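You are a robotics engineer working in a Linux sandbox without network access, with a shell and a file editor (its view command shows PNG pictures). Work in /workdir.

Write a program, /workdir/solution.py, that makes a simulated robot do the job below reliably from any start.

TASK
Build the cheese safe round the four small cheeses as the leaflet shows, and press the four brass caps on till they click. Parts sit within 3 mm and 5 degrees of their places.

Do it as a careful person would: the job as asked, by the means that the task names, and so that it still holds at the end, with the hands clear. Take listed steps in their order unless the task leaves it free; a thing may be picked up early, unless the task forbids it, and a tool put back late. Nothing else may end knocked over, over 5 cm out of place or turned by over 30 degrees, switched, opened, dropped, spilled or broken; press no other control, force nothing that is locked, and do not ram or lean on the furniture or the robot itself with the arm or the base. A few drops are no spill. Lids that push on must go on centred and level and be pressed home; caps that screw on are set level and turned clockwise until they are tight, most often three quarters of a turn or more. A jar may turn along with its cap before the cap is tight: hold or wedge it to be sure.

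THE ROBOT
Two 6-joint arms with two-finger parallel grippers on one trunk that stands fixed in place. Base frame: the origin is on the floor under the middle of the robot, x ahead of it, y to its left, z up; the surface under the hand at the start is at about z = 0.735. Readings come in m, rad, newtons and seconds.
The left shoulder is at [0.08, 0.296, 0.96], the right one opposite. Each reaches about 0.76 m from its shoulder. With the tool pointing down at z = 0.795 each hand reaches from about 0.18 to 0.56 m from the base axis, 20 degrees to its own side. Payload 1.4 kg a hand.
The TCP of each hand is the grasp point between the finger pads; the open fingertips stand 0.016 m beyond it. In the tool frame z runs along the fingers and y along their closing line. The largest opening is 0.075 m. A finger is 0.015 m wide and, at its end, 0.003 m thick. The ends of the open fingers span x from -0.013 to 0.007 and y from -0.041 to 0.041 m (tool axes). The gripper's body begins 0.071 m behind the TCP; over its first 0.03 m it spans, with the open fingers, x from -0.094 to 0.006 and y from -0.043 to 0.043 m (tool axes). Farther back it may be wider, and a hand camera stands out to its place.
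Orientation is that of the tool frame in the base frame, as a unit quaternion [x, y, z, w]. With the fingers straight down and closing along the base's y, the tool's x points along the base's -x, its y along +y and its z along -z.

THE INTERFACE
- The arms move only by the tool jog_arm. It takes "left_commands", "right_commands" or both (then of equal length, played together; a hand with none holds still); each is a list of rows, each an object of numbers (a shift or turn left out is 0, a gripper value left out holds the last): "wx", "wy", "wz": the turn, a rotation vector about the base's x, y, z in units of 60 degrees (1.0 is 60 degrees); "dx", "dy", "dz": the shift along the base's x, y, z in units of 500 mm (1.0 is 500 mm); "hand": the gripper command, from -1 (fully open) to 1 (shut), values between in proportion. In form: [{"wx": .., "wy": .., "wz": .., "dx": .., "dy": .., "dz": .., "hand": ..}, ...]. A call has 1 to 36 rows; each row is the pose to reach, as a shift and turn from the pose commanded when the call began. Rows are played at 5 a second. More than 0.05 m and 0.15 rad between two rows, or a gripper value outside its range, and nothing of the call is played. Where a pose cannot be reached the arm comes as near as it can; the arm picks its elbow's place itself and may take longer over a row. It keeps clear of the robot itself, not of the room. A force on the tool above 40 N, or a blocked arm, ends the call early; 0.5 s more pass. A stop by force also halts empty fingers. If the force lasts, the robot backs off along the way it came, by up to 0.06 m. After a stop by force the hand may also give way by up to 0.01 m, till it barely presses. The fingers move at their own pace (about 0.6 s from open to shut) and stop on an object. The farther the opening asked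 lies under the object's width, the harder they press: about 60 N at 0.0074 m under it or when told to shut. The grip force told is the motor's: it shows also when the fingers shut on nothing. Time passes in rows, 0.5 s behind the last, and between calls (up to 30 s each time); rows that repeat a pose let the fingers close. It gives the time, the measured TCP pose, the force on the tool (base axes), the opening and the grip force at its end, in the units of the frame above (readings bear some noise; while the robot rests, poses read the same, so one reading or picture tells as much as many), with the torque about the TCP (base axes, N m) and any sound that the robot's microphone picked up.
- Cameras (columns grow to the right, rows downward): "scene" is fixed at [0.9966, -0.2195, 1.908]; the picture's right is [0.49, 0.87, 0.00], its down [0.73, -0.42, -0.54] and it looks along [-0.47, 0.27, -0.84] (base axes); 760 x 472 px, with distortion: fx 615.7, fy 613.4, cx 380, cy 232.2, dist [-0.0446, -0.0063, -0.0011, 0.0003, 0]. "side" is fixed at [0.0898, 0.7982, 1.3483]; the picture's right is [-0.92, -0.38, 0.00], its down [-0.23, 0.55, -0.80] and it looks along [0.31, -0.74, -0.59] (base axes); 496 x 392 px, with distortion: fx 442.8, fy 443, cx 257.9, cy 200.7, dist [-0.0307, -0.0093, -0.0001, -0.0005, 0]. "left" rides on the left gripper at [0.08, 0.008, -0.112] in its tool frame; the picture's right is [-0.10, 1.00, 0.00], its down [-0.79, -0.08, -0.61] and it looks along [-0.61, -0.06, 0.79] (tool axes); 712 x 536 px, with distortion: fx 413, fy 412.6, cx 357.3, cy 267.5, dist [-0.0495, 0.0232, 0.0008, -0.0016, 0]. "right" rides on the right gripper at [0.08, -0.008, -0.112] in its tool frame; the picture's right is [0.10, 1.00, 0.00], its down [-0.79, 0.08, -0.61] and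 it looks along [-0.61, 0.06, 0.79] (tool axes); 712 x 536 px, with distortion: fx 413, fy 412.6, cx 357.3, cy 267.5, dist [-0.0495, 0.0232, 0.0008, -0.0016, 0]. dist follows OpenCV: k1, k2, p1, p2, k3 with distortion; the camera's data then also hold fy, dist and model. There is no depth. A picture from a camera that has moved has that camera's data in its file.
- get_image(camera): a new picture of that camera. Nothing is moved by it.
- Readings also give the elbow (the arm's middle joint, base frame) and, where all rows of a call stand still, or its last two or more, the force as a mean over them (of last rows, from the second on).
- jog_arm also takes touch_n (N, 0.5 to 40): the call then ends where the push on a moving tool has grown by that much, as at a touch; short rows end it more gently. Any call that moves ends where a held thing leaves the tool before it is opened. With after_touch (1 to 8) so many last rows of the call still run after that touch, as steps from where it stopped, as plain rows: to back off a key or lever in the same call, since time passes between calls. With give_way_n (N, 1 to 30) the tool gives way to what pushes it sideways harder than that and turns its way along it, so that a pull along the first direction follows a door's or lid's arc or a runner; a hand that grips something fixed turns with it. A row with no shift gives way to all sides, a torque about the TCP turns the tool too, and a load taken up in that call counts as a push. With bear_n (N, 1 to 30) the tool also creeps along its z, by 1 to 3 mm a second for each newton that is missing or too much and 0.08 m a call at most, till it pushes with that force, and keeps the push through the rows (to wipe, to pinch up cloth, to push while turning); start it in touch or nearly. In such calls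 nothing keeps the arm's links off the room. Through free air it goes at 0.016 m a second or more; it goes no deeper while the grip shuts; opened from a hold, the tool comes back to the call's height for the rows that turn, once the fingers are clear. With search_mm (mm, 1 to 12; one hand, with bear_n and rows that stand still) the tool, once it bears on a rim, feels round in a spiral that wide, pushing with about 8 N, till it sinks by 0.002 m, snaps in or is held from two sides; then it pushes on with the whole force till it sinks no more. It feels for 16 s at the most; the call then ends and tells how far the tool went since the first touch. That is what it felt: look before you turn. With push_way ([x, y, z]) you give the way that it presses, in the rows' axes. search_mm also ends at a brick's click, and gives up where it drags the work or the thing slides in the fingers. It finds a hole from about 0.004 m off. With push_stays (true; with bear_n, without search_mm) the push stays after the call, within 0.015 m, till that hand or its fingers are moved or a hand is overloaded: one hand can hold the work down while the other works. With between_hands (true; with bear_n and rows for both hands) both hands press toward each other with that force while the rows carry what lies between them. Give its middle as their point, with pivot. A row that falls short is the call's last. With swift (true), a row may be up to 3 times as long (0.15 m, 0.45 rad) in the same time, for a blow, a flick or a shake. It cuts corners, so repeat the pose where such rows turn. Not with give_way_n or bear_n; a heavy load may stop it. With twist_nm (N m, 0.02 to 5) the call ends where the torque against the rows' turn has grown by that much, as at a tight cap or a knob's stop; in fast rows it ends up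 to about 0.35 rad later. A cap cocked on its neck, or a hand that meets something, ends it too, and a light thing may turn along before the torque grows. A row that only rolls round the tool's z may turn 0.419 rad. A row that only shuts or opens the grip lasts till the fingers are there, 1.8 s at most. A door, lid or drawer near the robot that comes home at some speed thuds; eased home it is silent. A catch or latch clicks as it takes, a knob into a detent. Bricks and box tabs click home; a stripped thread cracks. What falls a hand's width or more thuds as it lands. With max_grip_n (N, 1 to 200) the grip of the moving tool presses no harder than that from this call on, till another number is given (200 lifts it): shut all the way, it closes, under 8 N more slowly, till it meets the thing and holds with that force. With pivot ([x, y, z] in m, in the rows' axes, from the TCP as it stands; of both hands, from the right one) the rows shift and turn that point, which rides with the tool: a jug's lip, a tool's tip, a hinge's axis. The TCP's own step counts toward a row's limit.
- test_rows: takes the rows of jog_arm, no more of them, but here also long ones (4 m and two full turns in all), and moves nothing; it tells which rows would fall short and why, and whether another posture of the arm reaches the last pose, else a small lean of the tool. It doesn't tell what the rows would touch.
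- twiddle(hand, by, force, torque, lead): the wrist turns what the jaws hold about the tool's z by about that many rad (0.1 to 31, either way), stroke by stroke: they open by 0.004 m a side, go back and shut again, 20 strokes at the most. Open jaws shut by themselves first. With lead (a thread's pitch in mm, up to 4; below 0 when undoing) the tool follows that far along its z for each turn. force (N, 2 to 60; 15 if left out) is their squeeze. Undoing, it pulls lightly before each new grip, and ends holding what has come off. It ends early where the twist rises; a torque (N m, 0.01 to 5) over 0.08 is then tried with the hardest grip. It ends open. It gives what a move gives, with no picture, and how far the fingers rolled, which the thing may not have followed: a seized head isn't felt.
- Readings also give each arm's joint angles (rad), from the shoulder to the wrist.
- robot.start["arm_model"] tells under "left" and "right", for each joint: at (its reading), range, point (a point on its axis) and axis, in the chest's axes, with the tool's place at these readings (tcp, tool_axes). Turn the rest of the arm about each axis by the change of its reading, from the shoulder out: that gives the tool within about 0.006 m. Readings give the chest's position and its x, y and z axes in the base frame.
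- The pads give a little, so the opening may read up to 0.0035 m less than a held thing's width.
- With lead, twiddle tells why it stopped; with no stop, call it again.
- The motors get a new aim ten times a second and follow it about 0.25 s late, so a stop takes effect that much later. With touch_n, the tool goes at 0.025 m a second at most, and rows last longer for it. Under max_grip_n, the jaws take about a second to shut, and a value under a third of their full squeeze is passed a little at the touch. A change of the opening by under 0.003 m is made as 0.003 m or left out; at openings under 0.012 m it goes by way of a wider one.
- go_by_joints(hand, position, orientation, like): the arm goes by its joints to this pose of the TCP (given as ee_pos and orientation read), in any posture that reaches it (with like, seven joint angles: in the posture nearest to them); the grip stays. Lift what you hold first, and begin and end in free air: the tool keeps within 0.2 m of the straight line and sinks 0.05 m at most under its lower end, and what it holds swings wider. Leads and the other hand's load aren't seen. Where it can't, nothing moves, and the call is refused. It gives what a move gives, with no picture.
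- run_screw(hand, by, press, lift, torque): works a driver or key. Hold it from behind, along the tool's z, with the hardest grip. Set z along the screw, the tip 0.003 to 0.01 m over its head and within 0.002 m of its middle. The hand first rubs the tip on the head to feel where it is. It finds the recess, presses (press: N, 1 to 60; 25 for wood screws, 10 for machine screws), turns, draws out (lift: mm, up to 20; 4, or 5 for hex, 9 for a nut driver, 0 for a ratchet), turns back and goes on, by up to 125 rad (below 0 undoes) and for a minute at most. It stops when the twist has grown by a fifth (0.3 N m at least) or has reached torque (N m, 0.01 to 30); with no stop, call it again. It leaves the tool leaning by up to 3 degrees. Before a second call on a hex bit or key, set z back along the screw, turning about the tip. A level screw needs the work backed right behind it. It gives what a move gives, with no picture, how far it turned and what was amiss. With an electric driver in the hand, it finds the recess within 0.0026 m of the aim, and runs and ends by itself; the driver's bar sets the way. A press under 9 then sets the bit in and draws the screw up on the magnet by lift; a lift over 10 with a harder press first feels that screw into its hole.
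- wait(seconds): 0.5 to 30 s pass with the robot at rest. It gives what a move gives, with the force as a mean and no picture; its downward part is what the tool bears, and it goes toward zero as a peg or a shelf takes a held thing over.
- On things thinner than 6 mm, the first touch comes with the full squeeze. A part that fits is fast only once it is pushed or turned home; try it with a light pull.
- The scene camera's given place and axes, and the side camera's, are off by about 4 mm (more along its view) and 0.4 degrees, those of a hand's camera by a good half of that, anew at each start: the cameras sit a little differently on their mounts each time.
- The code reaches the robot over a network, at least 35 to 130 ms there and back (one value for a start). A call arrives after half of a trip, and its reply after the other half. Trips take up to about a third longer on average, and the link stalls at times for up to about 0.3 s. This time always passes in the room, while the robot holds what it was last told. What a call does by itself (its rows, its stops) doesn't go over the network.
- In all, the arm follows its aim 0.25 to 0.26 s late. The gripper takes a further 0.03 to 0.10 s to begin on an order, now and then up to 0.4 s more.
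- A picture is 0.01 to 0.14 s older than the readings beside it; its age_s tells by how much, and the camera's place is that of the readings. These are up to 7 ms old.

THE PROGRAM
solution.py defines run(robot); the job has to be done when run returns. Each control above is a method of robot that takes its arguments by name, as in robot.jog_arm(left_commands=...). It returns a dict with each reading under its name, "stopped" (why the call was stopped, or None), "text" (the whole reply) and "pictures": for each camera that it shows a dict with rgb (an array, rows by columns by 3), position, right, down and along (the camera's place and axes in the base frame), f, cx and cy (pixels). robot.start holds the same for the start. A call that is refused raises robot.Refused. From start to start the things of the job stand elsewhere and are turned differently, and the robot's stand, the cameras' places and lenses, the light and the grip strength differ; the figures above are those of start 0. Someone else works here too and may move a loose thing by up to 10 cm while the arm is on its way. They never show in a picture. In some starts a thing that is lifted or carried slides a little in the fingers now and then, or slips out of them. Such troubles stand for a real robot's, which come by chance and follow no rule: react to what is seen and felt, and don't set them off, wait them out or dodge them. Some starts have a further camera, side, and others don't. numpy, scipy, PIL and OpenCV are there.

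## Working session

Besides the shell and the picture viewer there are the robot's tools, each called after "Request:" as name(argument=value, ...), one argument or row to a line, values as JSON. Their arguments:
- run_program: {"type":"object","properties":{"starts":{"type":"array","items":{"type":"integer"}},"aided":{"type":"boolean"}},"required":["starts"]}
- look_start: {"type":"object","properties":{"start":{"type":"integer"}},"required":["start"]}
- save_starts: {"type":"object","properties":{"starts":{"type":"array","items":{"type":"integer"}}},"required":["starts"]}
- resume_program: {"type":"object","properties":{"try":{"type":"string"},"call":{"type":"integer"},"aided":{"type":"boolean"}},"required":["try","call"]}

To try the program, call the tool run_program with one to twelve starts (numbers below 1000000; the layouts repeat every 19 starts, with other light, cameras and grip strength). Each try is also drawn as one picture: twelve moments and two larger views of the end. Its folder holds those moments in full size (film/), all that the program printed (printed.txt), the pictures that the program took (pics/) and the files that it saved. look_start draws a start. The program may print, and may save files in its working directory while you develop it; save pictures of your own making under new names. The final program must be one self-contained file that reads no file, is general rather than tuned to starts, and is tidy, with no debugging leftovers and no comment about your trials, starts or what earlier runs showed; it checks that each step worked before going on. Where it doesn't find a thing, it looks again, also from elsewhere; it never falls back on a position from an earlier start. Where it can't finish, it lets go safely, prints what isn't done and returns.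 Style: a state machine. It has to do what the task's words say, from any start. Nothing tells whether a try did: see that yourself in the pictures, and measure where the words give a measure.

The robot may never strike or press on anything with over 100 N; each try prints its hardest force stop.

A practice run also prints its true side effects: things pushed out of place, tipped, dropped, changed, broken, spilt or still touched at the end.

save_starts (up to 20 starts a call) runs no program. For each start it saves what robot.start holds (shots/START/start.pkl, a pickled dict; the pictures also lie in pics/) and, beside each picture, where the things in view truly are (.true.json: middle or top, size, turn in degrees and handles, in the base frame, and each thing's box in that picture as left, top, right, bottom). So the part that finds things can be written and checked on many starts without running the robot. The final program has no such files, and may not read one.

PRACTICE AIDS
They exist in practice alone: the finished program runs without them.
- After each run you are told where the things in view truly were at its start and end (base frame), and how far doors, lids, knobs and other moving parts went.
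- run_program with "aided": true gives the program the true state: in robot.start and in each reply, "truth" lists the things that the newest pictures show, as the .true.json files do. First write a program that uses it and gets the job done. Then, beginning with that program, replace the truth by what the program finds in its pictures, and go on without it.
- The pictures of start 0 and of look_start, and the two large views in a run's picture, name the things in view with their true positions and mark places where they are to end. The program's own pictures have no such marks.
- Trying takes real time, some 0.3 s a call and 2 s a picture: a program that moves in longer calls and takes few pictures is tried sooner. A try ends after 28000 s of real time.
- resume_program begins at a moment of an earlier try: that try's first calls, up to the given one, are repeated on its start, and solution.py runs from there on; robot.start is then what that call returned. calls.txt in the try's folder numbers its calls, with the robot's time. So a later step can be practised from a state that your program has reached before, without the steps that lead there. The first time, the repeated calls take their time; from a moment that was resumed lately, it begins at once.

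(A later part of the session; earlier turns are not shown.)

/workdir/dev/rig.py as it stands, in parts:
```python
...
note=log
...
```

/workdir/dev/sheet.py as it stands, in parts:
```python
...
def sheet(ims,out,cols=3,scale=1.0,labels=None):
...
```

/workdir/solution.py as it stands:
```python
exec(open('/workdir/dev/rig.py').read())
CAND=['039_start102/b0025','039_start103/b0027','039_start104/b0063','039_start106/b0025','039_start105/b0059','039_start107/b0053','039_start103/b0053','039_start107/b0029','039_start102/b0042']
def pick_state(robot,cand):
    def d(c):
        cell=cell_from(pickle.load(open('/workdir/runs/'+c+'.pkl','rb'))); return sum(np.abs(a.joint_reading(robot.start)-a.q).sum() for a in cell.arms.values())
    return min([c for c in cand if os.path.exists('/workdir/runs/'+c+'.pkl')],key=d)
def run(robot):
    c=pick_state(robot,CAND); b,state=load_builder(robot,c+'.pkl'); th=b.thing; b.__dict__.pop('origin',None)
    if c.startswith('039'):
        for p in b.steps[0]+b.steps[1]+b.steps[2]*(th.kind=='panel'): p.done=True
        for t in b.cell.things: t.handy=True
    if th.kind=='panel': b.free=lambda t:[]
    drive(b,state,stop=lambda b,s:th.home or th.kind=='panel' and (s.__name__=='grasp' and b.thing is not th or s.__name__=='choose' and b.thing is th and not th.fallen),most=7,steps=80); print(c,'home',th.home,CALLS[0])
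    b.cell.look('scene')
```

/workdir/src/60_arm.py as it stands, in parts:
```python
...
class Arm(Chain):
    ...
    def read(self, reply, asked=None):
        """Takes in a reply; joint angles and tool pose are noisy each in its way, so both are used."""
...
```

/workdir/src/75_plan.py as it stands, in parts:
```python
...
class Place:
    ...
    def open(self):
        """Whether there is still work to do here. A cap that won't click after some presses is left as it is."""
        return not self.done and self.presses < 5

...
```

```bash
cd /workdir && tail -n +261 src/80_build.py; cat dev/batch.py dev/load.py dev/sm.sh dev/ed.py
```

```text
    def offset(self):
        return pose_step(inv(self.seat()) @ self.thing.T)

    def height(self, point=(0, 0, 0)):
        """How high a point of the part is above the seat."""
        return apply(inv(self.seat()) @ self.thing.T, point)[2]

    def sight_load(self, *cameras, seen=()):
        """Looks how the part lies to its carrier. Tells for each thing in sight whether any camera has found it."""
        seen = dict(seen)
        for camera in cameras:
            for thing, found in self.cell.look(camera, self.thing, self.move.place.carrier.thing).items():
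                seen[thing] = found or seen.get(thing, False)
            note("   offset", self.offset() * U, true_error(self))
        return seen

    def let_go(self, opening):
        self.thing.hand_to(None)
        self.arm.held, self.arm.claims = None, []
        self.arm.grip(opening, self.how.force)

    def set_down(self):
        """Puts the load on the table, and looks how it has come to lie."""
        cell, arm, thing = self.cell, self.arm, self.thing
        arm.travel(arm.above(self.tool_at(self.move.short), HOVER))
        cell.look(arm.side, thing)
        arm.line(self.tool_at(self.move.short), 0.008)
        arm.settle(self.tool_at(self.move.short), np.zeros(3), 3 * MM, 1, 0.7)
        self.resume = self.survey
        cell.misplace(thing)
        self.let_go(self.how.wide)
        arm.withdraw(0.05)
        cell.scan(cell.shoot(arm.side))
        return self.survey

    def carry(self):
        """Brings the load above its place, and the other hand to where its camera sees both: to several spots, if doubt is left."""
        cell, arm, thing, move, place = self.cell, self.arm, self.thing, self.move, self.move.place
        arm.travel(arm.above(self.tool_at(place.entry), max(HOVER, place.near)))
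        thing.loosen(thing.play(0.5))
        self.sight_load(arm.side)
        arm.steer(arm.above(self.tool_at(place.entry), place.near))
        arm.claims = [arm.joints_for(self.tool_at(h))[0] for h in (place.entry, place.entry / 2, 0)]
        spot, carrier, seen = self.seat()[:3, 3] + UP * (place.entry + 0.01), place.carrier.thing, {}
        for view in range(3):
            self.eyes = [arm.other.side] * cell.watch(arm.other, thing, carrier, spot, view + self.retries > 0) + [arm.side]
            seen = self.sight_load(*self.eyes, seen=seen)
            note("doubt", np.sqrt(np.linalg.eigvalsh(cell.belief.doubt(carrier, thing)[:2, :2]).max()) / MM)
            if np.linalg.eigvalsh(cell.belief.doubt(carrier, thing)[:2, :2]).max() < (0.45 * MM) ** 2:
                break
        if not any(found for t, found in seen.items() if t.home or t.kind == "base") and cell.follow(cell.known("base")[0]):
            raise Trouble("the safe has been shifted")
        if not seen.get(thing, self.retries > 0 and self.holding()):
            raise Trouble("lost sight of the " + thing.kind)
        turn = move.turn
        if not move.revise([place]):
            raise Trouble("the " + thing.kind + " lies badly in the fingers")
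        if move.turn != turn:
            return self.carry
        if thing.kind == "panel" and not isinstance(place, Slot):
            return self.slot_in
        return self.tuck if thing.kind in ("rack", "post") else self.lower

    def push(self, T, point, force):
        return self.arm.pushing(self.arm.joints_for(T)[0], apply(T, point), force)

    def tuck(self):
        """A square foot into a square hole: tilted, one corner dips in, slides into the hole's corner, and the rest follows."""
        arm, thing, seat = self.arm, self.thing, self.seat()
        half, tilt, dip = {"post": (6, 10 * DEG, -0.001), "rack": (55.5, 7 * DEG, -0.007)}[thing.kind]

        def at(corner, height, back, tilt):
            low, way = np.r_[corner * half * MM, 0], unit(np.r_[corner, 0])
            T = pose(rot(np.cross(UP, way) * tilt), low - way * back + UP * (self.move.place.entry + height))
            return seat @ T @ pose(None, -low) @ inv(thing.local)

        costs = awkwardness(arm, np.array([at(c, 0, 0, tilt) for c in CORNERS]), self.how.width, [thing], -1)
        corner = CORNERS[np.argmin(costs + self.cell.rng.uniform(0, 0.3 + self.retries, 4))]
        tip, way = apply(thing.local, np.r_[corner * half * MM, 0]), seat[:3, :3] @ unit(np.r_[corner, 0])
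        arm.line(at(corner, 0.006, 0.0045, tilt))
        arm.settle(at(corner, 0.006, 0.0045, tilt), tip, 1.2 * MM, 3, 0.7)
        arm.steer(self.push(at(corner, dip, 0.0045, tilt), tip, -3 * UP), step=0.004)
        arm.jiggle(self.push(at(corner, dip, 0, tilt), tip, 3 * way - 3.5 * UP), 0.5)
        note("slide", self.offset() * U, arm.force)
        arm.steer(self.push(at(corner, min(dip, -0.003), 0, 0), tip, 1.5 * way - 5 * UP), step=0.006)
        note("right", self.offset() * U, arm.force)
        return self.press_home

    def dip(self, aim, point, within, depth):
        """Lines a point of the load up just above where it lies at the pose aim (given from the seat), and lets it sink."""
        arm, thing = self.arm, self.thing
        for _ in range(5):
            tip = apply(thing.local, point)
            start = arm.nodded(arm.joints_for(self.seat() @ aim @ inv(thing.local))[0], tip, -0.005)
            arm.settle(arm.frames(start)[-1], tip, 0.6 * within, 4, 0.7)
            self.sight_load(*self.eyes)
            tip, height = apply(thing.local, point), self.height(point) - apply(aim, point)[2]
            miss = apply(inv(self.seat()) @ arm.frames(arm.nodded(arm.q, tip, height))[-1], tip) - apply(aim, point)
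            note("miss", miss / MM, round(height / MM, 1))
            if height > 0.017:
                raise Trouble("the " + thing.kind + " is caught on something")
            if np.linalg.norm(miss[:2]) < within:
                break
        arm.steer(arm.nodded(arm.joints_for_reported(arm.aim), tip, height + depth), step=0.003)
        note("nod", (apply(inv(self.seat()) @ thing.T, point) - apply(aim, point)) / MM, arm.force)

    def lower(self):
        within = {"cheese": 1.8, "roof": 1.5}.get(self.thing.kind, 1.3) * MM
        self.dip(shift(0, 0, self.move.place.entry), np.zeros(3), within, 0.007)
        return self.press_home

    def slot_in(self):
        """A panel goes in tilted: first one tongue, then the other, each a little clear of its groove's floor."""
        arm, thing, entry = self.arm, self.thing, self.move.place.entry

        def aim(low, end):
            return pose(ry(low * PITCH), end * (TONGUE - (0.0017, 0, 0)) + UP * entry) @ pose(None, -end * TONGUE)

        tools = np.array([self.seat() @ aim(low, low) @ inv(thing.local) for low in (1, -1)])
        low = (1, -1)[np.argmin(awkwardness(arm, tools, self.how.width, [thing], -1) + self.cell.rng.uniform(0, 0.3 + self.retries, 2))]
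        arm.steer(arm.above(self.tool_at(entry), 0.014), step=0.008)
        for end in (low, -low):
            self.dip(aim(low, end), end * TONGUE, 1.1 * MM, 0.009)
            if self.height(end * TONGUE) > entry - 0.004:
                arm.jiggle(self.push(moved(self.seat() @ aim(low, end), -0.006 * UP) @ inv(thing.local), apply(thing.local, end * TONGUE), -UP), 0.7)
                note("jiggle", self.height(end * TONGUE) / MM, arm.force)
            if self.height(end * TONGUE) > entry - 0.003:
                raise Trouble("the panel rests on a post")
        arm.jiggle(arm.joints_for(self.tool_at(entry - 0.02))[0], 0.4)
        note("level", self.offset() * U, arm.force)
        arm.line(self.tool_at(self.move.short + 0.004), 0.008)
        return self.press_home

    def press_home(self):
        arm, thing, short = self.arm, self.thing, self.move.short
        force = {"cheese": 1.5, "cap": 2, "panel": 4}.get(thing.kind, 7) * (short == 0)
        arm.jiggle(self.push(self.tool_at(short), thing.local[:3, 3], -force * UP), 0.6)
        note("press", self.offset() * U, arm.force)
        arm.steer(arm.joints_for(self.tool_at(max(short, self.height())))[0], step=0.008)
        thing.loosen(thing.play(1))
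        self.sight_load(*self.eyes)
        if self.height() > self.move.place.slack or np.linalg.norm(self.offset()[:2]) > 0.007:
            raise Trouble("the " + thing.kind + " did not go down")
        return self.release

    def release(self):
        self.resume = self.inspect
        self.let_go(self.how.ajar)
        self.arm.withdraw(0.04)
        return self.inspect

    def inspect(self):
        """Looks, from new sides if need be, whether the part sits in its place."""
        cell, thing, place, carrier = self.cell, self.thing, self.move.place, self.move.place.carrier.thing
        high = (self.move.short + place.proud) / 2
        thing.reset(inv(carrier.T) @ moved(self.seat(), UP * high), spread(np.array([1.5, 1.5, 1.5 + high / MM]), 2), carrier)
        seen = self.sight_load(*self.eyes).get(thing)
        for arm in (self.arm, self.arm.other):
            if not (seen and place.suits(self.offset())) and cell.watch(arm, thing, carrier, thing.middle, True):
                seen = self.sight_load(arm.side).get(thing) or seen
        if not seen and not self.clicked():
            cell.misplace(thing)
            return self.survey
        if place.suits(self.offset()) or self.clicked():
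            place.fill(thing, self.seat())
            self.retries, self.rounds, cell.dropped = 0 if thing.home else self.retries, 1, []
            return self.choose
        self.resume = self.choose
        raise Trouble("the " + thing.kind + " sits askew")

    def clinch(self):
        """Takes a cap anew from above, and presses harder and harder until it clicks. If that fails twice, it is set anew."""
        cell, place = self.cell, next(place for place in self.steps[-1] if place.thing and place.open)
        self.thing, self.how = thing, how = place.thing, HANDLING["cap"]
        if not self.clicked():
            place.presses += 1
            upright = 4 * lean(how.grips @ pose(DOWN)) ** 2 + cell.rng.uniform(0, min(1, place.presses - 1), len(how.grips))
            costs = {arm: cost_to_take(arm, thing, how, thing.T) + upright for arm in cell.arms.values()}
            self.arm = arm = min(costs, key=lambda arm: costs[arm].min())
            grip = how.grips[costs[arm].argmin()]
            note("clinch", arm.side, costs[arm].min(), lean(grip @ pose(DOWN)) / DEG)
            self.approach(grip)
            cell.look(arm.side, thing)
            self.close_in(grip)
            q = arm.q
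            for force in (10, 16, 22, 27, 32, 36):
                if not self.clicked():
                    arm.steer(arm.pushing(q, thing.T[:3, 3], -force * UP), step=0.012)
                    note("clinch", force, (arm.T - arm.frames(q)[-1])[:3, 3] / MM, arm.force)
            arm.steer(q, step=0.015)
            arm.grip(how.ajar)
            arm.withdraw(0.04)
        if not self.clicked():
            if place.presses == 2:
                place.empty()
                thing.loosen(thing.play(3))
            raise Trouble("the cap did not click")
        place.done, self.retries = True, 0
        return self.choose

    # -- mishaps and the end

    def recover(self):
        """The hand backs off. A load that it still holds is tried again; one that is gone is sought."""
        arm, thing = self.arm, self.thing
        for each in self.cell.arms.values():
            each.claims = []
            if not each.aim_known:
                each.set_aim()
        if arm is None:
            return self.resume
        with contextlib.suppress(Trouble):
            if self.retries > 1 or arm.room(arm.q[None])[0] < min(0.01, arm.room(arm.q[None], ignore=[arm.other])[0]):
                arm.other.rest(False)
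        over = arm.held and np.linalg.norm(self.offset()[:2]) < 0.03
        if arm.held and not self.holding():
            thing.hand_to(None)
            arm.held, self.resume = None, self.inspect if over and isinstance(self.move.place, Place) else self.survey
            if self.resume == self.survey:
                self.cell.misplace(thing)
        if over and arm.held and self.clicked():
            return self.release
        if arm.held:
            self.fumbles += 1
            thing.loosen(thing.play(2))
        elif arm.opening < self.how.ajar - 0.003:
            arm.grip(self.how.ajar)
        if over and arm.held and self.height() < self.move.place.entry + HOVER:
            arm.withdraw(self.move.place.entry + HOVER + 0.005 - self.height())
        elif not arm.held and arm.room(arm.q[None], ignore=[arm.other])[0] < 0.01:
            arm.withdraw(0.03)
        return self.resume

    def finish(self):
        """Takes the hands away, and tells what is not done."""
        for arm in self.cell.arms.values():
            with contextlib.suppress(Trouble):
                arm.rest()
        left = collections.Counter(place.kind for place in sum(self.steps or places(None), []) if not place.done)
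        print("Not done: " + ", ".join(f"{count} x {kind}" for kind, count in left.items()) if left else "The cheese safe is built.")


def run(robot):
    Builder(Cell(robot)).run()
exec(open('/workdir/dev/rig.py').read())
def run(robot):
    t0=time.process_time(); cell=Cell(Counted(robot)); b=Builder(cell); drive(b,b.begin,most=14); print(CALLS[0],'calls',round(time.process_time()-t0),'s cpu')
import glob,sys,pickle,os,json,time
sys.path.insert(0,'/workdir/dev')
for _f in sorted(glob.glob('/workdir/src/*.py')):
    exec(compile(open(_f).read(),_f,'exec'))
from sheet import sheet
from zoom import crop
np.set_printoptions(precision=3,suppress=True,linewidth=200)
def dots(im,uv,col,s=1,r=1):
    for u in uv:
        if abs(u).max()<3000: cv2.circle(im,tuple((((u+.5)*s-.5)*16).astype(int)),int(r*16),col,-1,cv2.LINE_AA,4)
    return im
def drawfit(pic,f,im=None,s=1):
    if im is None: im=cv2.resize(pic.rgb.astype(np.uint8),None,fx=s,fy=s,interpolation=cv2.INTER_CUBIC)
    if f.count:
        uv=pic.project(apply(f.T,f.edges[:,AT])); dots(im,uv[f.found],(0,255,0),s); dots(im,uv[~f.found],(255,0,0),s)
    return im
for r in "$@"; do echo $r; grep -E "hunt|move |TROUBLE|grasp miss|in hand|reconsider [A-Z]" runs/$r*/log.txt | cut -c1-150 | head -${N:-24}; done
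def sub(p,*pairs):
    p='/workdir/src/'+p if '/' not in p else p
    s=open(p).read()
    for a,b in pairs:
        assert s.count(a)==1,(p,a,s.count(a)); s=s.replace(a,b)
    open(p,'w').write(s)
def block(p,a,b,new):
    p='/workdir/src/'+p if '/' not in p else p
    s=open(p).read(); i=s.index(a); j=len(s) if b is None else s.index(b,i+1); open(p,'w').write(s[:i]+new+s[j:])
```

```bash
cd /workdir && cat > dev/assemble.py <<'E'
import glob,re,sys,ast
s='\n'.join(open(f).read().strip('\n')+'\n\n' for f in sorted(glob.glob('/workdir/src/*.py')))
s='\n'.join(l for l in s.split('\n') if not l.strip().startswith('note('))
s=re.sub(r'\n{4,}','\n\n\n',s).rstrip('\n')+'\n'
ast.parse(s)
open(sys.argv[1] if len(sys.argv)>1 else '/workdir/solution.py','w').write(s)
L=s.split('\n'); print(len(L),'lines; longest',sorted(map(len,L))[-5:], 'over 130:',sum(len(l)>130 for l in L), 'over 140:',sum(len(l)>140 for l in L))
names=re.findall(r'[A-Za-z_]\w*',s)
import collections; C=collections.Counter(names)
t=ast.parse(s); defs=set()
for n in ast.walk(t):
    if isinstance(n,(ast.FunctionDef,ast.ClassDef)): defs.add(n.name)
    if isinstance(n,ast.Name) and isinstance(n.ctx,ast.Store): defs.add(n.id)
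    if isinstance(n,ast.Attribute) and isinstance(n.ctx,ast.Store): defs.add(n.attr)
print('once:',[d for d in defs if C[d]==1])
E
python3 dev/assemble.py /tmp/final.py; python3 -m pyflakes /tmp/final.py 2>&1 | head; python3 -m pycodestyle --version; cat dev/t.py dev/fake.py
```

```text
2578 lines; longest [141, 143, 148, 149, 161] over 130: 33 over 140: 5
once: ['wrap', 'squeeze']
python3.13: No module named pyflakes
exec(open('/workdir/dev/rig.py').read()); exec(open('/workdir/dev/fake.py').read()); save=lambda *a,**k:0
n=int(sys.argv[1]); cell,F=staged(n); b=Builder(cell); b.steps=places(cell.known('base')[0]); b.yard=yard(*cell.known('base','roof','rack')); F.width=lambda k:b.how.width
for t in cell.known('cap'):
    if t.middle[1]>.45: t.known=False
import inspect
F.heard=lambda:'snap' if any(f.function=='clinch' and f.frame.f_locals.get('force')==22 for f in inspect.stack(0)) else None
Place.suits=lambda p,o:True
LOADS.update({k:0 for k in LOADS})
Cell.study=lambda cell,cam,*w:{t:True for t in w}
def scan(cell,pic,*w):
    t=b.thing
    if not t.known and t.kind=='cap': t.local=pose(rz(heading(t.T[:3,2])),(*t.T[:2,3],TABLE))@LYING_CAP
    t.known=t.sure=True; cell.unseen[:]=False
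Cell.scan=scan
if len(sys.argv)<3: note=lambda *a:log(*a) if a[0]=='move' else 0; _l=log; log=lambda *a:0 if a[0]=='==' else _l(*a)
_path=Arm.path_to
def path_to(arm,goal,margin=.022):
    r=_path(arm,goal,margin)
    if not r: print('nopath',CALLS[0],arm.side,margin); pickle.dump(dict(state_of(cell),extra=dict(side=arm.side,goal=goal)),open('/tmp/noway%d.pkl'%n,'wb'))
    return r
Arm.path_to=path_to
t0=time.time(); drive(b,b.choose,most=4); print(time.time()-t0,F.rows,CALLS)
# kinematic stand-in robot: perfect arms, no pictures
class Fake:
    class Refused(Exception): pass
    def __init__(s,n):
        s.start=pickle.load(open(f'/workdir/shots/{n}/start.pkl','rb')); s.start['truth']=things_of(n)
        s.C={k:Chain(Belief(),k,np.zeros(6)) for k in SIDES}
        s.T={k:pose(Rotation.from_quat(s.start[k+'_orientation']).as_matrix(),s.start[k+'_ee_pos']) for k in SIDES}; s.op={k:.075 for k in SIDES}; s.width=lambda k:0; s.rows=0; s.heard=lambda:None
    def reply(s):
        r=dict(stopped=None,text='',pictures={},heard=s.heard())
        for k in SIDES:
            q=s.C[k].joints_for_reported(s.T[k]); T=s.C[k].reported(q); q=q*(np.ones(6) if k=='right' else np.array([-1,1,1,1,-1,-1]))+[0,0,0,0,np.pi/2,0]
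            r.update({k+'_joint angles':list(np.insert(q,2,0)),k+'_ee_pos':T[:3,3],k+'_orientation':Rotation.from_matrix(T[:3,:3]).as_quat(),k+'_opening':s.op[k],k+'_grasp_force':0,k+'_wrist_force':[0,0,0]})
        return r
    def get_image(s,camera): return dict(pictures={camera:s.start['pictures'][camera]})
    def go_by_joints(s,hand,position,orientation): s.T[hand]=pose(Rotation.from_quat(orientation).as_matrix(),position); return s.reply()
    def jog_arm(s,**kw):
        for k in SIDES:
            rows=kw.get(k+'_commands')
            if not rows: continue
            assert len(rows)<=36; T0=last=s.T[k]; s.rows+=len(rows)
            for r in rows:
                T=pose(rot(np.array([r['wx'],r['wy'],r['wz']])*60*DEG)@T0[:3,:3],T0[:3,3]+np.array([r['dx'],r['dy'],r['dz']])*.5); a,b=apart(last,T); last=T
                if a>.05 or b>.15: raise s.Refused('step %.3f %.3f'%(a,b))
                if 'hand' in r: s.op[k]=(1-r['hand'])/2*.075 if r['hand']<.99 else s.width(k)
            s.T[k]=last
        return s.reply()
def fixtures(cell):
    P=np.array([t.T[:3,3] for t in cell.known('post')]); d=P[P[:,1].argmax()]-P[P[:,1].argmin()]
    add_thing(cell,'stand',pose(rz(heading(d)),(*P.mean(0)[:2],TABLE)),spread(3,.3))
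    P=np.array([t.T[:3,3] for t in cell.known('panel')]); d=P[P[:,0].argmax()]-P[P[:,0].argmin()]
    add_thing(cell,'holder',pose(rz(heading(d)),(*P.mean(0)[:2],TABLE)),spread(3,.3))
def blind():
    Cell.look=lambda cell,cam,*w:{t:True for t in w}
def staged(n):
    "a cell for layout n with everything known: fixed cameras for leaflet and caps, truth for the rest"
    import gc; FITS.clear(); gc.collect()
    p='/workdir/dev/cells/%d.pkl'%n
    if not os.path.exists(p):
        cell=Cell(Counted(Fake(n))); truth=cell.robot.start['truth']; cell.robot.start['truth']=[t for t in truth if 'cap' not in t['name']]
        seed_from_truth(cell); fixtures(cell)
        for m in (n,n+19):
            c=Cell(Counted(Fake(m))); Builder(c).begin()
            for k in('leaflet','cap'):
                for t in c.known(k):
                    T=moved(t.T,(cell.known('base')[0].T[:3,3]-c.known('base')[0].T[:3,3])*[1,1,0])
                    if len(cell.known(k))<KIT[k] and all(np.linalg.norm(u.T[:3,3]-T[:3,3])>.035 for u in cell.known(k)) and (k!='leaflet' or abs(heading(T[:3,0]))<.15):
                        if k=='cap': T=pose(rz(heading(T[:3,2]))@ry(np.pi/2),(*T[:2,3],TABLE+.009))
                        add_thing(cell,k,T,spread(1,1))
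        os.makedirs('/workdir/dev/cells',exist_ok=True); pickle.dump(state_of(cell),open(p,'wb'))
    F=Fake(n); cell=cell_from(pickle.load(open(p,'rb')),Counted(F)); return cell,F
python3.13: No module named pycodestyle
```

```bash
cd /workdir && python3 dev/assemble.py && cp solution.py /tmp/final_a.py
```

```text
2578 lines; longest [141, 143, 148, 149, 161] over 130: 33 over 140: 5
once: ['squeeze', 'wrap']
```

Request:
run_program(
  starts=[101,108],
)

```text
start 101: the program ran to its end; ended at 2841 s after 1297 calls; force stops 0; side effects: none; picture: runs/047_start101/film.png
truly, at the start (base frame, m): marble base middle [0.486, 0.067, 0.749], turned -91.0 degrees; grooved post middle [0.549, 0.362, 0.815], turned -89.0 degrees; grooved post middle [0.551, 0.31, 0.815], turned -89.0 degrees; grooved post middle [0.552, 0.258, 0.815], turned -89.0 degrees; grooved post middle [0.553, 0.206, 0.815], turned -89.0 degrees; slatted rack middle [0.58, -0.174, 0.759], turned -89.0 degrees; small round cheese middle [0.647, 0.106, 0.748], turned -107.0 degrees; small round cheese middle [0.309, 0.123, 0.753], turned 12.0 degrees; small round cheese middle [0.421, -0.109, 0.748], turned -12.0 degrees; small round cheese middle [0.343, -0.092, 0.753], turned 47.0 degrees; mesh panel middle [0.329, 0.273, 0.794], turned -89.0 degrees; mesh panel middle [0.379, 0.274, 0.794], turned -89.0 degrees; mesh panel middle [0.429, 0.275, 0.794], turned -89.0 degrees; mesh panel middle [0.479, 0.276, 0.794], turned -89.0 degrees; green roof middle [0.379, -0.264, 0.759], turned 114.0 degrees; brass acorn cap middle [0.572, -0.295, 0.744], turned 28.0 degrees
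truly, at the end (base frame, m): marble base middle [0.486, 0.067, 0.749], turned -91.0 degrees; grooved post middle [0.549, 0.362, 0.815], turned -89.0 degrees; grooved post middle [0.551, 0.31, 0.815], turned -89.0 degrees; grooved post middle [0.552, 0.258, 0.815], turned -89.0 degrees; grooved post middle [0.553, 0.206, 0.815], turned -89.0 degrees; slatted rack middle [0.486, 0.068, 0.781], turned -91.0 degrees; small round cheese middle [0.455, 0.039, 0.78], turned -94.0 degrees; small round cheese middle [0.516, 0.037, 0.78], turned 118.0 degrees; small round cheese middle [0.511, 0.091, 0.786], turned 48.0 degrees; small round cheese middle [0.457, 0.098, 0.78], turned 83.0 degrees; mesh panel middle [0.329, 0.273, 0.794], turned -89.0 degrees; mesh panel middle [0.379, 0.274, 0.794], turned -89.0 degrees; mesh panel middle [0.429, 0.275, 0.794], turned -89.0 degrees; mesh panel middle [0.479, 0.276, 0.794], turned -89.0 degrees; green roof middle [0.379, -0.264, 0.759], turned 114.0 degrees; brass acorn cap middle [0.572, -0.295, 0.744], turned 28.0 degrees
mishap: stopped in row 5 (left hand): the held thing left the tool; the commanded pose is now the measured one
mishap: the cheese did not go down
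mishap: the cheese did not go down
mishap: the cheese did not go down
mishap: the cheese did not go down
mishap: stopped in row 7 (right hand): the held thing left the tool; the commanded pose is now the measured one
mishap: the cheese sits askew
Not done: 1 x cheese, 4 x post, 4 x panel, 1 x roof, 4 x cap

start 108: the program ran to its end; ended at 7577 s after 4326 calls; force stops 0; side effects: none; picture: runs/047_start108/film.png
truly, at the start (base frame, m): marble base middle [0.548, 0.055, 0.749], turned -106.0 degrees; grooved post middle [0.634, 0.36, 0.815], turned -94.0 degrees; grooved post middle [0.631, 0.308, 0.815], turned -94.0 degrees; grooved post middle [0.627, 0.257, 0.815], turned -94.0 degrees; grooved post middle [0.624, 0.205, 0.815], turned -94.0 degrees; slatted rack middle [0.624, -0.151, 0.759], turned -7.0 degrees; small round cheese middle [0.38, 0.152, 0.756], turned -90.0 degrees; small round cheese middle [0.38, 0.082, 0.756], turned -20.0 degrees; small round cheese middle [0.38, 0.012, 0.756], turned 50.0 degrees; small round cheese middle [0.342, -0.07, 0.753], turned -135.0 degrees; mesh panel middle [0.372, 0.27, 0.794], turned -88.0 degrees; mesh panel middle [0.422, 0.272, 0.794], turned -88.0 degrees; mesh panel middle [0.472, 0.274, 0.794], turned -88.0 degrees; mesh panel middle [0.522, 0.276, 0.794], turned -88.0 degrees; green roof middle [0.445, -0.203, 0.759], turned -90.0 degrees; brass acorn cap middle [0.732, -0.327, 0.744], turned 89.0 degrees
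truly, at the end (base frame, m): marble base middle [0.548, 0.055, 0.749], turned -106.0 degrees; grooved post middle [0.5, 0.141, 0.821], turned -110.0 degrees; grooved post middle [0.341, -0.029, 0.752], turned 121.0 degrees; grooved post middle [0.634, 0.102, 0.821], turned -106.0 degrees; grooved post middle [0.596, -0.032, 0.821], turned -105.0 degrees; slatted rack middle [0.548, 0.055, 0.781], turned -17.0 degrees; small round cheese middle [0.51, 0.035, 0.78], turned -90.0 degrees; small round cheese middle [0.585, 0.074, 0.78], turned 21.0 degrees; small round cheese middle [0.568, 0.018, 0.78], turned 31.0 degrees; small round cheese middle [0.53, 0.092, 0.78], turned -48.0 degrees; mesh panel middle [0.372, 0.27, 0.794], turned -87.0 degrees; mesh panel middle [0.615, 0.035, 0.817], turned -106.0 degrees; mesh panel middle [0.479, 0.073, 0.817], turned 73.0 degrees; mesh panel middle [0.524, -0.014, 0.817], turned -16.0 degrees; green roof middle [0.445, -0.203, 0.759], turned -90.0 degrees; brass acorn cap middle [0.732, -0.327, 0.744], turned 89.0 degrees
mishap: the panel sits askew
mishap: the panel sits askew
mishap: the panel sits askew
mishap: the panel rests on a post
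mishap: the panel sits askew
mishap: the panel sits askew
mishap: the panel rests on a post
mishap: the panel sits askew
mishap: the panel sits askew
mishap: the panel sits askew
mishap: the panel sits askew
mishap: the panel sits askew
mishap: the panel sits askew
mishap: the panel sits askew
mishap: the panel sits askew
mishap: the panel sits askew
mishap: the panel sits askew
mishap: the panel sits askew
mishap: the panel sits askew
mishap: the panel rests on a post
mishap: the panel sits askew
mishap: the panel sits askew
mishap: the panel sits askew
mishap: the panel sits askew
mishap: the panel sits askew
mishap: the panel sits askew
Not done: 2 x panel, 1 x roof, 4 x cap
```

View /workdir/runs/047_start101/film.png

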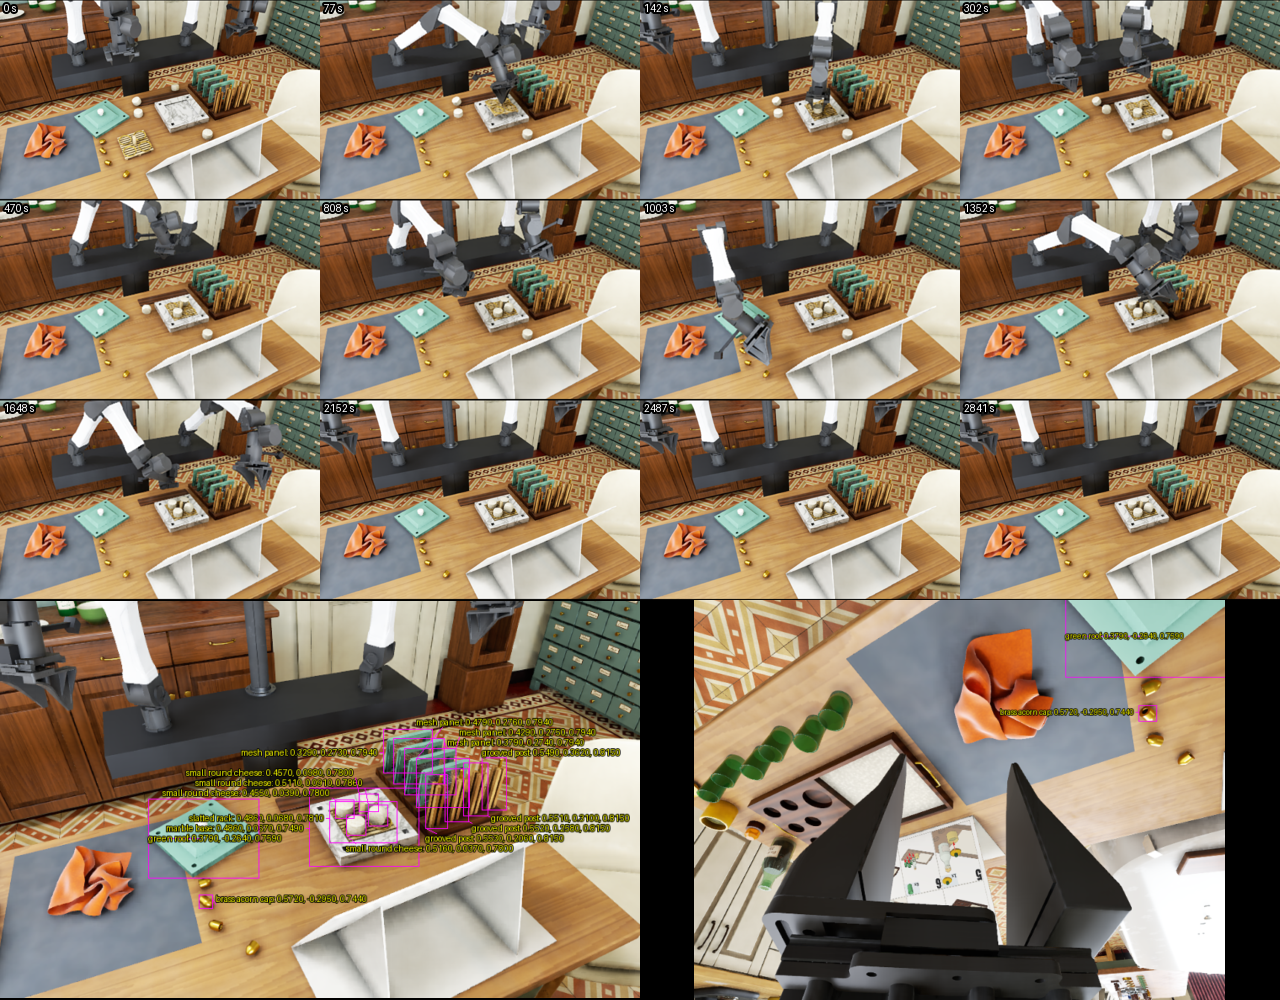

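View /workdir/runs/047_start108/film.png

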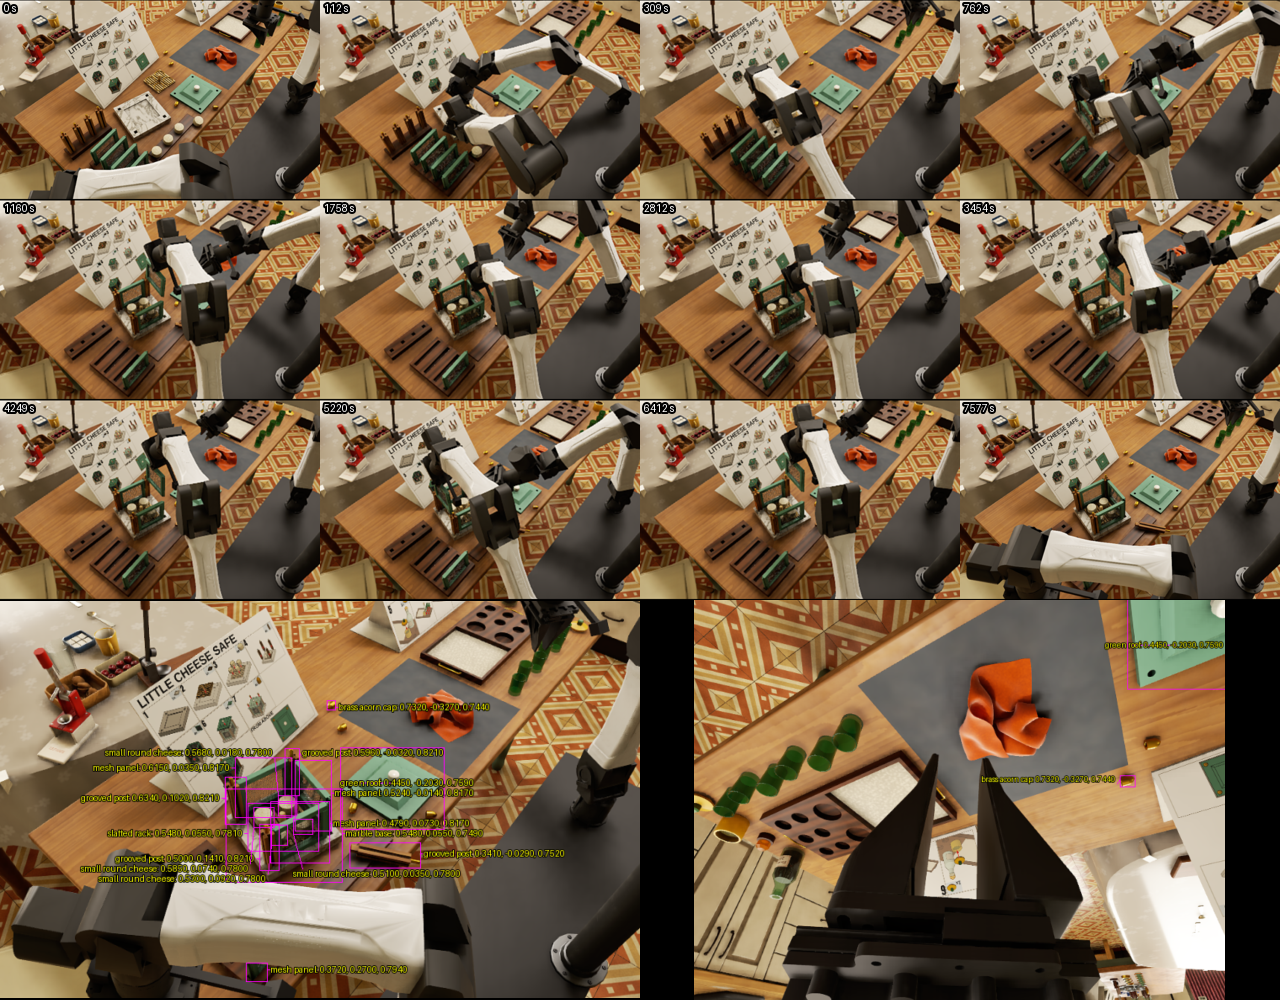

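```bash
cd /workdir; ls runs/047_start101 runs/047_start101/pics | head -20; ls runs/047_start101/pics | wc -l; sed -n 1,5p runs/047_start101/calls.txt | cut -c1-200; df -h /workdir | tail -1
```

```text
runs/047_start101:
calls.txt
film
film.png
pics
printed.txt
solution.py

runs/047_start101/pics:
000_left.json
000_left.png
000_right.json
000_right.png
000_scene.json
000_scene.png
000_side.json
000_side.png
007_scene.json
007_scene.png
008_side.json
1234
1 9.2 s go_by_joints
2 12.0 s jog_arm
3 12.9 s go_by_joints
4 16.7 s jog_arm
5 16.8 s get_image
/dev/vda        252G   29G   53G  36% /
```

```bash
cd /workdir && cat dev/sheet.py dev/show.py; ls runs/047_start108/pics/*.png | wc -l; grep -n "" runs/047_start108/calls.txt | sed -n '700,720p' | cut -c1-100; ls runs/039_start108 | head -3; tail -5 runs/039_start108/log.txt | cut -c1-200; grep -h TROUBLE runs/03[5-8]_*/log.txt | sed 's/^\[[0-9]*\] //' | cut -c1-70 | sort | uniq -c | sort -rn
```

```text
import sys,pickle,cv2,numpy as np
def sheet(ims,out,cols=3,scale=1.0,labels=None):
    ims=[np.ascontiguousarray(cv2.resize(i,None,fx=scale,fy=scale,interpolation=cv2.INTER_AREA if scale<1 else cv2.INTER_CUBIC)) for i in ims]
    h=max(i.shape[0] for i in ims); w=max(i.shape[1] for i in ims); rows=-(-len(ims)//cols)
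    S=np.zeros((rows*h,cols*w,3),np.uint8)
    for k,i in enumerate(ims):
        if labels: cv2.putText(i,str(labels[k]),(5,i.shape[0]-8),0,0.6,(0,255,255),2)
        S[k//cols*h:k//cols*h+i.shape[0],k%cols*w:k%cols*w+i.shape[1]]=i
    cv2.imwrite(out,S[:,:,::-1])
import sys,glob,cv2,numpy as np
# show.py RUN n n n ... : sheet of look overlays
d=sorted(glob.glob('/workdir/runs/%s*'%sys.argv[1]),key=lambda s:(s.endswith(sys.argv[1]),s))[-1]; ims=[]
for n in sys.argv[2:]:
    im=cv2.imread('%s/l%04d.jpg'%(d,int(n))); im=cv2.resize(im,(800,602),interpolation=cv2.INTER_AREA); cv2.putText(im,n,(5,20),0,.7,(0,255,255),2); ims.append(im)
c=1 if len(ims)==1 else 2 if len(ims)<5 else 3
while len(ims)%c: ims.append(ims[0]*0)
S=np.vstack([np.hstack(ims[i:i+c]) for i in range(0,len(ims),c)]); s=min(1,1500/S.shape[1])
cv2.imwrite('/workdir/v/a.png',cv2.resize(S,None,fx=s,fy=s,interpolation=cv2.INTER_AREA))
1572
700:700 1310.4 s jog_arm
701:701 1313.5 s jog_arm
702:702 1317.5 s jog_arm
703:703 1319.3 s jog_arm
704:704 1319.4 s get_image
705:705 1319.8 s get_image
706:706 1321.5 s jog_arm
707:707 1323.0 s jog_arm
708:708 1323.1 s get_image
709:709 1323.5 s get_image
710:710 1325.6 s jog_arm
711:711 1327.2 s jog_arm
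712:712 1327.3 s get_image
713:713 1329.0 s jog_arm
714:714 1329.1 s get_image
715:715 1331.8 s jog_arm
716:716 1334.0 s jog_arm
717:717 1336.2 s jog_arm
718:718 1337.7 s jog_arm
719:719 1339.7 s jog_arm
720:720 1339.8 s get_image
calls.txt
film
film.png
[120] look left 0.2s base0 n303 s0.91 x0 d0.0,0.5,-0.4 r0.1 | !panel0 n48 s0.57 x0 d0.0,0.0,-0.0 r0.0 | rack0 n239 s0.75 x1 d-0.3,-0.5,0.3 r0.1
[120] == survey
[122] look right 0.2s base0 n224 s0.98 x0 d-0.3,-0.3,0.2 r0.0 | panel0 n50 s0.79 x1 d0.1,-0.3,-0.2 r0.0 | !panel3 n83 s0.28 x1 d-0.2,-0.5,0.1 r0.4 | panel2 n67 s0.92 x0 d0.0,0.1,0.0 r0.0
[122] == survey
[124] look right 0.2s base0 n91 s0.97 x0 d0.2,-0.5,0.4 r0.1 | panel1 n72 s0.63 x0 d0.0,-0.1,-0.0 r0.0 | panel0 n118 s0.80 x1 d0.2,-0.0,-0.2 r0.0 | post0 n168 s0.90 x2 d0.3,0.0,0.1 r0.0
     35 TROUBLE out of reach
     25 TROUBLE the panel rests on a post
     12 TROUBLE the panel did not go down
     10 TROUBLE missed the cap
      5 TROUBLE the post did not go down
      5 TROUBLE the panel sits askew
      4 TROUBLE the cap did not click
      2 TROUBLE the cheese sits askew
      2 TROUBLE the cheese did not go down
      2 TROUBLE stopped in row 7 (left hand): the held thing left the tool; th
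      1 TROUBLE the roof did not go down
      1 TROUBLE the panel is caught on something
      1 TROUBLE stopped in row 5 (right hand): the held thing left the tool; t
      1 TROUBLE stopped in row 5 (right hand): the force on the tool passed it
      1 TROUBLE stopped in row 4 (left hand): the held thing left the tool; th
      1 TROUBLE stopped in row 36 (right hand): the arm was blocked; the comma
      1 TROUBLE right hand out of reach, approached as far as the arm can: row
```

```bash
cd /workdir && grep -B14 -A2 "panel sits askew" runs/03[7-8]_*/log.txt | grep -E "askew|offset|press|look" | cut -c1-220 | head -40
python3 - <<'E'
import sys; sys.path.insert(0,'dev')
from sheet import sheet
import glob,cv2,os
d='runs/047_start108/pics/'
fs=sorted(glob.glob(d+'*.png'),key=lambda f:int(os.path.basename(f).split('_')[0]))
fs=[f for f in fs if 470<=int(os.path.basename(f).split('_')[0])<=640][::3][:24]
sheet([cv2.imread(f)[:,:,::-1] for f in fs],'v/a.png',6,0.4,[os.path.basename(f)[:-4] for f in fs])
E
```

```text
runs/038_start59/log.txt-[455] look right 0.4s !base0 n629 s0.50 x2 d0.2,-0.1,0.0 r0.1 | panel1 n80 s0.96 x13 d3.7,-2.5,4.2 r1.1 | !base0 n629 s0.50 x2 d0.2,-0.1,0.0 r0.1 | !base0 n612 s0.62 x16 d0.2,0.8,-0.2 r2.7 | !bas
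runs/038_start59/log.txt-[455]    offset [ 1.94 -1.67 13.94 -0.4  -0.66  0.41] ERR -0.9 -0.4 0.4 yaw 0.4 tilt 0.8/1.0
runs/038_start59/log.txt-[456] look left 0.4s !base0 n328 s0.38 x4 d0.1,-1.0,0.5 r0.2 | panel1 n23 s1.00 x7 d1.2,-0.0,-0.9 r0.2 | !base0 n328 s0.35 x9 d0.4,-0.7,0.7 r0.2 | !base0 n329 s0.43 x4 d1.3,-2.9,0.2 r0.9 | !base0
runs/038_start59/log.txt-[456]    offset [ 2.7  -2.07 13.28 -0.29 -0.62  0.4 ] ERR -0.1 -0.9 -0.2 yaw 0.4 tilt 0.7/1.0
runs/038_start59/log.txt-[459] look right 0.5s !base0 n680 s0.48 x2 d0.1,-0.1,0.0 r0.1 | panel1 n100 s0.48 x0 d-0.2,0.1,0.2 r0.7 | !base0 n680 s0.48 x2 d0.1,-0.1,0.0 r0.1 | !base0 n679 s0.52 x0 d0.4,-0.3,0.2 r0.2 | !base
runs/038_start59/log.txt-[459]    offset [12.24 -6.25  6.27  1.   -1.6   1.09] ERR 8.5 -6.4 -7.3 yaw 1.1 tilt 1.9/1.0
runs/038_start59/log.txt-[460] look left 0.5s !base0 n373 s0.36 x3 d-0.6,-1.1,-0.6 r0.2 | panel1 n41 s0.37 x20 d-9.4,4.1,6.9 r1.9 | roof0 n79 s0.90 x5 d0.1,-2.8,1.8 r0.3 | !base0 n362 s0.25 x3 d-0.3,0.6,-0.4 r0.2 | !base
runs/038_start59/log.txt-[460]    offset [ 2.97  0.48 11.79 -0.43 -0.87  0.32] ERR -0.1 1.7 -1.7 yaw 0.3 tilt 1.0/1.0
runs/038_start59/log.txt-[462] look left 0.5s !base0 n603 s0.53 x6 d-1.7,-0.4,-1.4 r0.2 | panel1 n96 s0.82 x2 d-1.4,-0.4,-0.1 r0.3 | !rack0 n79 s0.35 x4 d-0.6,0.8,-0.5 r0.2 | !base0 n602 s0.32 x2 d-0.1,0.6,-0.3 r0.1 | !b
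runs/038_start59/log.txt-[462]    offset [ 2.12  0.94 11.3  -0.16 -0.67  0.35] ERR -0.8 1.9 -2.2 yaw 0.3 tilt 0.7/1.0
runs/038_start59/log.txt-[464] look right 0.4s !base0 n122 s0.43 x7 d-1.9,-0.5,-3.4 r0.6 | panel1 n55 s0.79 x0 d0.2,0.3,-0.4 r0.0 | !base0 n112 s0.24 x2 d-0.1,0.4,-0.4 r0.1 | !base0 n130 s0.41 x14 d-4.3,-0.7,-2.1 r1.3 | 
runs/038_start59/log.txt-[464]    offset [ 2.14  0.9  11.28 -0.18 -0.68  0.34] ERR -0.7 1.9 -2.2 yaw 0.3 tilt 0.7/1.0
runs/038_start59/log.txt:[464] TROUBLE the panel sits askew
runs/038_start59/log.txt-[564] look right 0.5s !base0 n481 s0.38 x1 d0.0,0.0,-0.0 r0.0 | panel3 n82 s0.94 x4 d1.3,0.1,2.0 r0.4 | !base0 n467 s0.39 x1 d0.0,0.0,-0.0 r0.0 | !base0 n477 s0.47 x3 d-0.7,0.7,-0.8 r1.0 | !base0
runs/038_start59/log.txt-[564]    offset [-2.4  -0.05 13.19 -0.1   0.45 -0.4 ] ERR 0.7 -0.6 0.7 yaw 0.6 tilt 0.5/0.0
runs/038_start59/log.txt-[565] look left 0.6s !base0 n336 s0.31 x11 d-0.2,-0.5,-1.3 r0.2 | panel3 n21 s0.50 x0 d0.1,-0.1,-0.0 r0.2 | !base0 n341 s0.29 x5 d0.2,-0.3,-0.8 r0.1 | !base0 n355 s0.32 x3 d1.1,-0.7,0.5 r2.6 | !b
runs/038_start59/log.txt-[565]    offset [ 2.23  5.02  8.19  3.23 -1.08 -0.43] ERR 3.8 1.3 -4.4 yaw 0.5 tilt 3.4/0.0
runs/038_start59/log.txt-[568] look right 0.6s !base0 n481 s0.39 x1 d0.0,0.0,0.0 r0.0 | panel3 n79 s0.59 x2 d-2.0,0.5,-0.2 r1.2 | !base0 n481 s0.39 x1 d0.0,0.0,0.0 r0.0 | !base0 n474 s0.42 x1 d0.2,1.1,-0.5 r0.5 | !base0 
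runs/038_start59/log.txt-[568]    offset [-1.13  2.36 11.19 -0.42  0.09 -1.56] ERR 1.6 2.1 -1.3 yaw -0.6 tilt 0.4/0.0
runs/038_start59/log.txt-[569] look left 0.6s !base0 n341 s0.51 x10 d-0.5,-0.6,-1.5 r0.2 | panel3 n38 s0.52 x11 d-2.7,-2.5,0.7 r0.7 | !base0 n341 s0.52 x10 d-0.6,-0.6,-1.5 r0.2 | !base0 n380 s0.50 x13 d5.4,-0.5,-1.4 r1.0
runs/038_start59/log.txt-[569]    offset [-3.52 -0.55 11.24 -0.17  0.72 -0.7 ] ERR -0.2 -1.1 -1.3 yaw 0.3 tilt 0.7/0.0
runs/038_start59/log.txt-[571] look left 0.5s !base0 n308 s0.31 x2 d-0.9,-1.5,0.0 r0.2 | panel3 n105 s0.98 x3 d-0.2,-0.9,-1.2 r0.1 | !base0 n304 s0.33 x3 d-0.5,-0.3,-0.6 r0.2 | !base0 n326 s0.43 x15 d-2.5,1.6,1.3 r3.1 | 
runs/038_start59/log.txt-[571]    offset [-3.04 -0.91 10.59 -0.09  0.52 -0.71] ERR 0.1 -1.5 -1.9 yaw 0.3 tilt 0.5/0.0
runs/038_start59/log.txt-[573] look right 0.5s !base0 n588 s0.38 x9 d-1.6,-2.9,-2.6 r0.4 | panel3 n90 s0.94 x2 d-0.7,-1.3,-1.2 r0.2 | !base0 n601 s0.38 x7 d-1.3,-0.1,-0.7 r0.2 | !base0 n616 s0.35 x5 d-1.7,-3.0,-0.1 r1.4 
runs/038_start59/log.txt-[573]    offset [-3.45 -1.09 10.54 -0.08  0.6  -0.76] ERR -0.3 -1.7 -2.0 yaw 0.2 tilt 0.6/0.0
runs/038_start59/log.txt:[573] TROUBLE the panel sits askew
runs/038_start64/log.txt-[573] look right 0.4s !base0 n365 s0.35 x1 d0.1,0.1,-0.1 r0.0 | panel3 n89 s0.88 x2 d-0.1,-0.7,1.2 r0.5 | !base0 n361 s0.35 x1 d0.1,0.1,-0.1 r0.0 | !base0 n346 s0.42 x2 d1.5,1.0,0.1 r1.0 | !base0
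runs/038_start64/log.txt-[573]    offset [-1.7   0.09 12.52  0.11  0.14 -0.41] ERR 0.9 -0.1 0.0 yaw 0.6 tilt 0.2/0.0
runs/038_start64/log.txt-[574] look left 0.6s !base0 n291 s0.29 x3 d0.9,-0.4,0.8 r0.2 | panel3 n19 s0.65 x0 d-0.3,0.0,-0.2 r0.1 | !base0 n288 s0.31 x2 d0.7,-0.5,0.8 r0.1 | !base0 n297 s0.31 x8 d1.1,2.2,0.7 r1.8 | !base0 
runs/038_start64/log.txt-[574]    offset [-1.74  0.09 12.52  0.11  0.18 -0.39] ERR 0.9 0.9 0.0 yaw 0.6 tilt 0.2/0.0
runs/038_start64/log.txt-[577] look right 0.5s !base0 n465 s0.34 x1 d0.1,0.0,-0.1 r0.1 | panel3 n94 s0.51 x2 d-1.6,-0.3,-0.5 r0.9 | !base0 n465 s0.34 x1 d0.1,0.0,-0.1 r0.1 | !base0 n459 s0.40 x1 d-0.6,-0.7,0.3 r1.0 | !ba
runs/038_start64/log.txt-[577]    offset [ 0.03  5.49  7.63 -1.54 -0.94 -2.04] ERR 1.6 6.9 -4.9 yaw -1.0 tilt 1.8/1.0
runs/038_start64/log.txt-[578] look left 0.5s !base0 n320 s0.30 x1 d0.6,-0.2,0.1 r0.1 | panel3 n31 s0.36 x9 d0.3,2.5,-1.1 r1.3 | !base0 n320 s0.32 x1 d0.5,-0.1,0.5 r0.1 | !base0 n338 s0.39 x6 d4.0,0.1,1.5 r0.6 | !base0 n
runs/038_start64/log.txt-[578]    offset [-0.47 -0.17  9.9  -0.34 -0.53 -0.55] ERR 1.5 0.1 -2.6 yaw 0.4 tilt 0.6/1.0
runs/038_start64/log.txt-[580] look left 0.4s !base0 n367 s0.41 x2 d-0.5,0.1,-0.7 r0.2 | panel3 n96 s0.76 x3 d-2.1,-0.2,1.2 r0.6 | !base0 n367 s0.42 x3 d-0.3,0.5,-0.8 r0.2 | !base0 n358 s0.43 x2 d-0.2,0.3,-0.3 r0.8 | !ba
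runs/038_start64/log.txt-[580]    offset [-2.29  0.11 10.79 -0.06 -0.03 -0.64] ERR 0.1 0.1 -1.7 yaw 0.4 tilt 0.1/1.0
runs/038_start64/log.txt-[582] look right 0.4s !base0 n170 s0.24 x3 d-1.0,-0.7,-1.3 r0.3 | panel3 n56 s0.88 x1 d0.5,0.3,-0.6 r0.1 | !base0 n170 s0.24 x3 d-0.8,-0.3,-0.7 r0.1 | !base0 n192 s0.37 x16 d-4.2,-2.9,0.8 r1.9 | 
runs/038_start64/log.txt-[582]    offset [-2.02  0.5  10.49  0.01 -0.04 -0.62] ERR 0.4 0.4 -2.0 yaw 0.4 tilt 0.0/1.0
runs/038_start64/log.txt:[582] TROUBLE the panel sits askew
runs/038_start64/log.txt-[701] look left 0.5s !base0 n741 s0.34 x0 d-0.0,-0.0,0.0 r0.0 | panel3 n76 s0.74 x3 d2.6,1.2,1.0 r0.8 | !base0 n725 s0.35 x0 d-0.0,-0.0,0.0 r0.0 | !base0 n730 s0.36 x6 d0.7,-0.7,0.5 r1.4 | !base0
```

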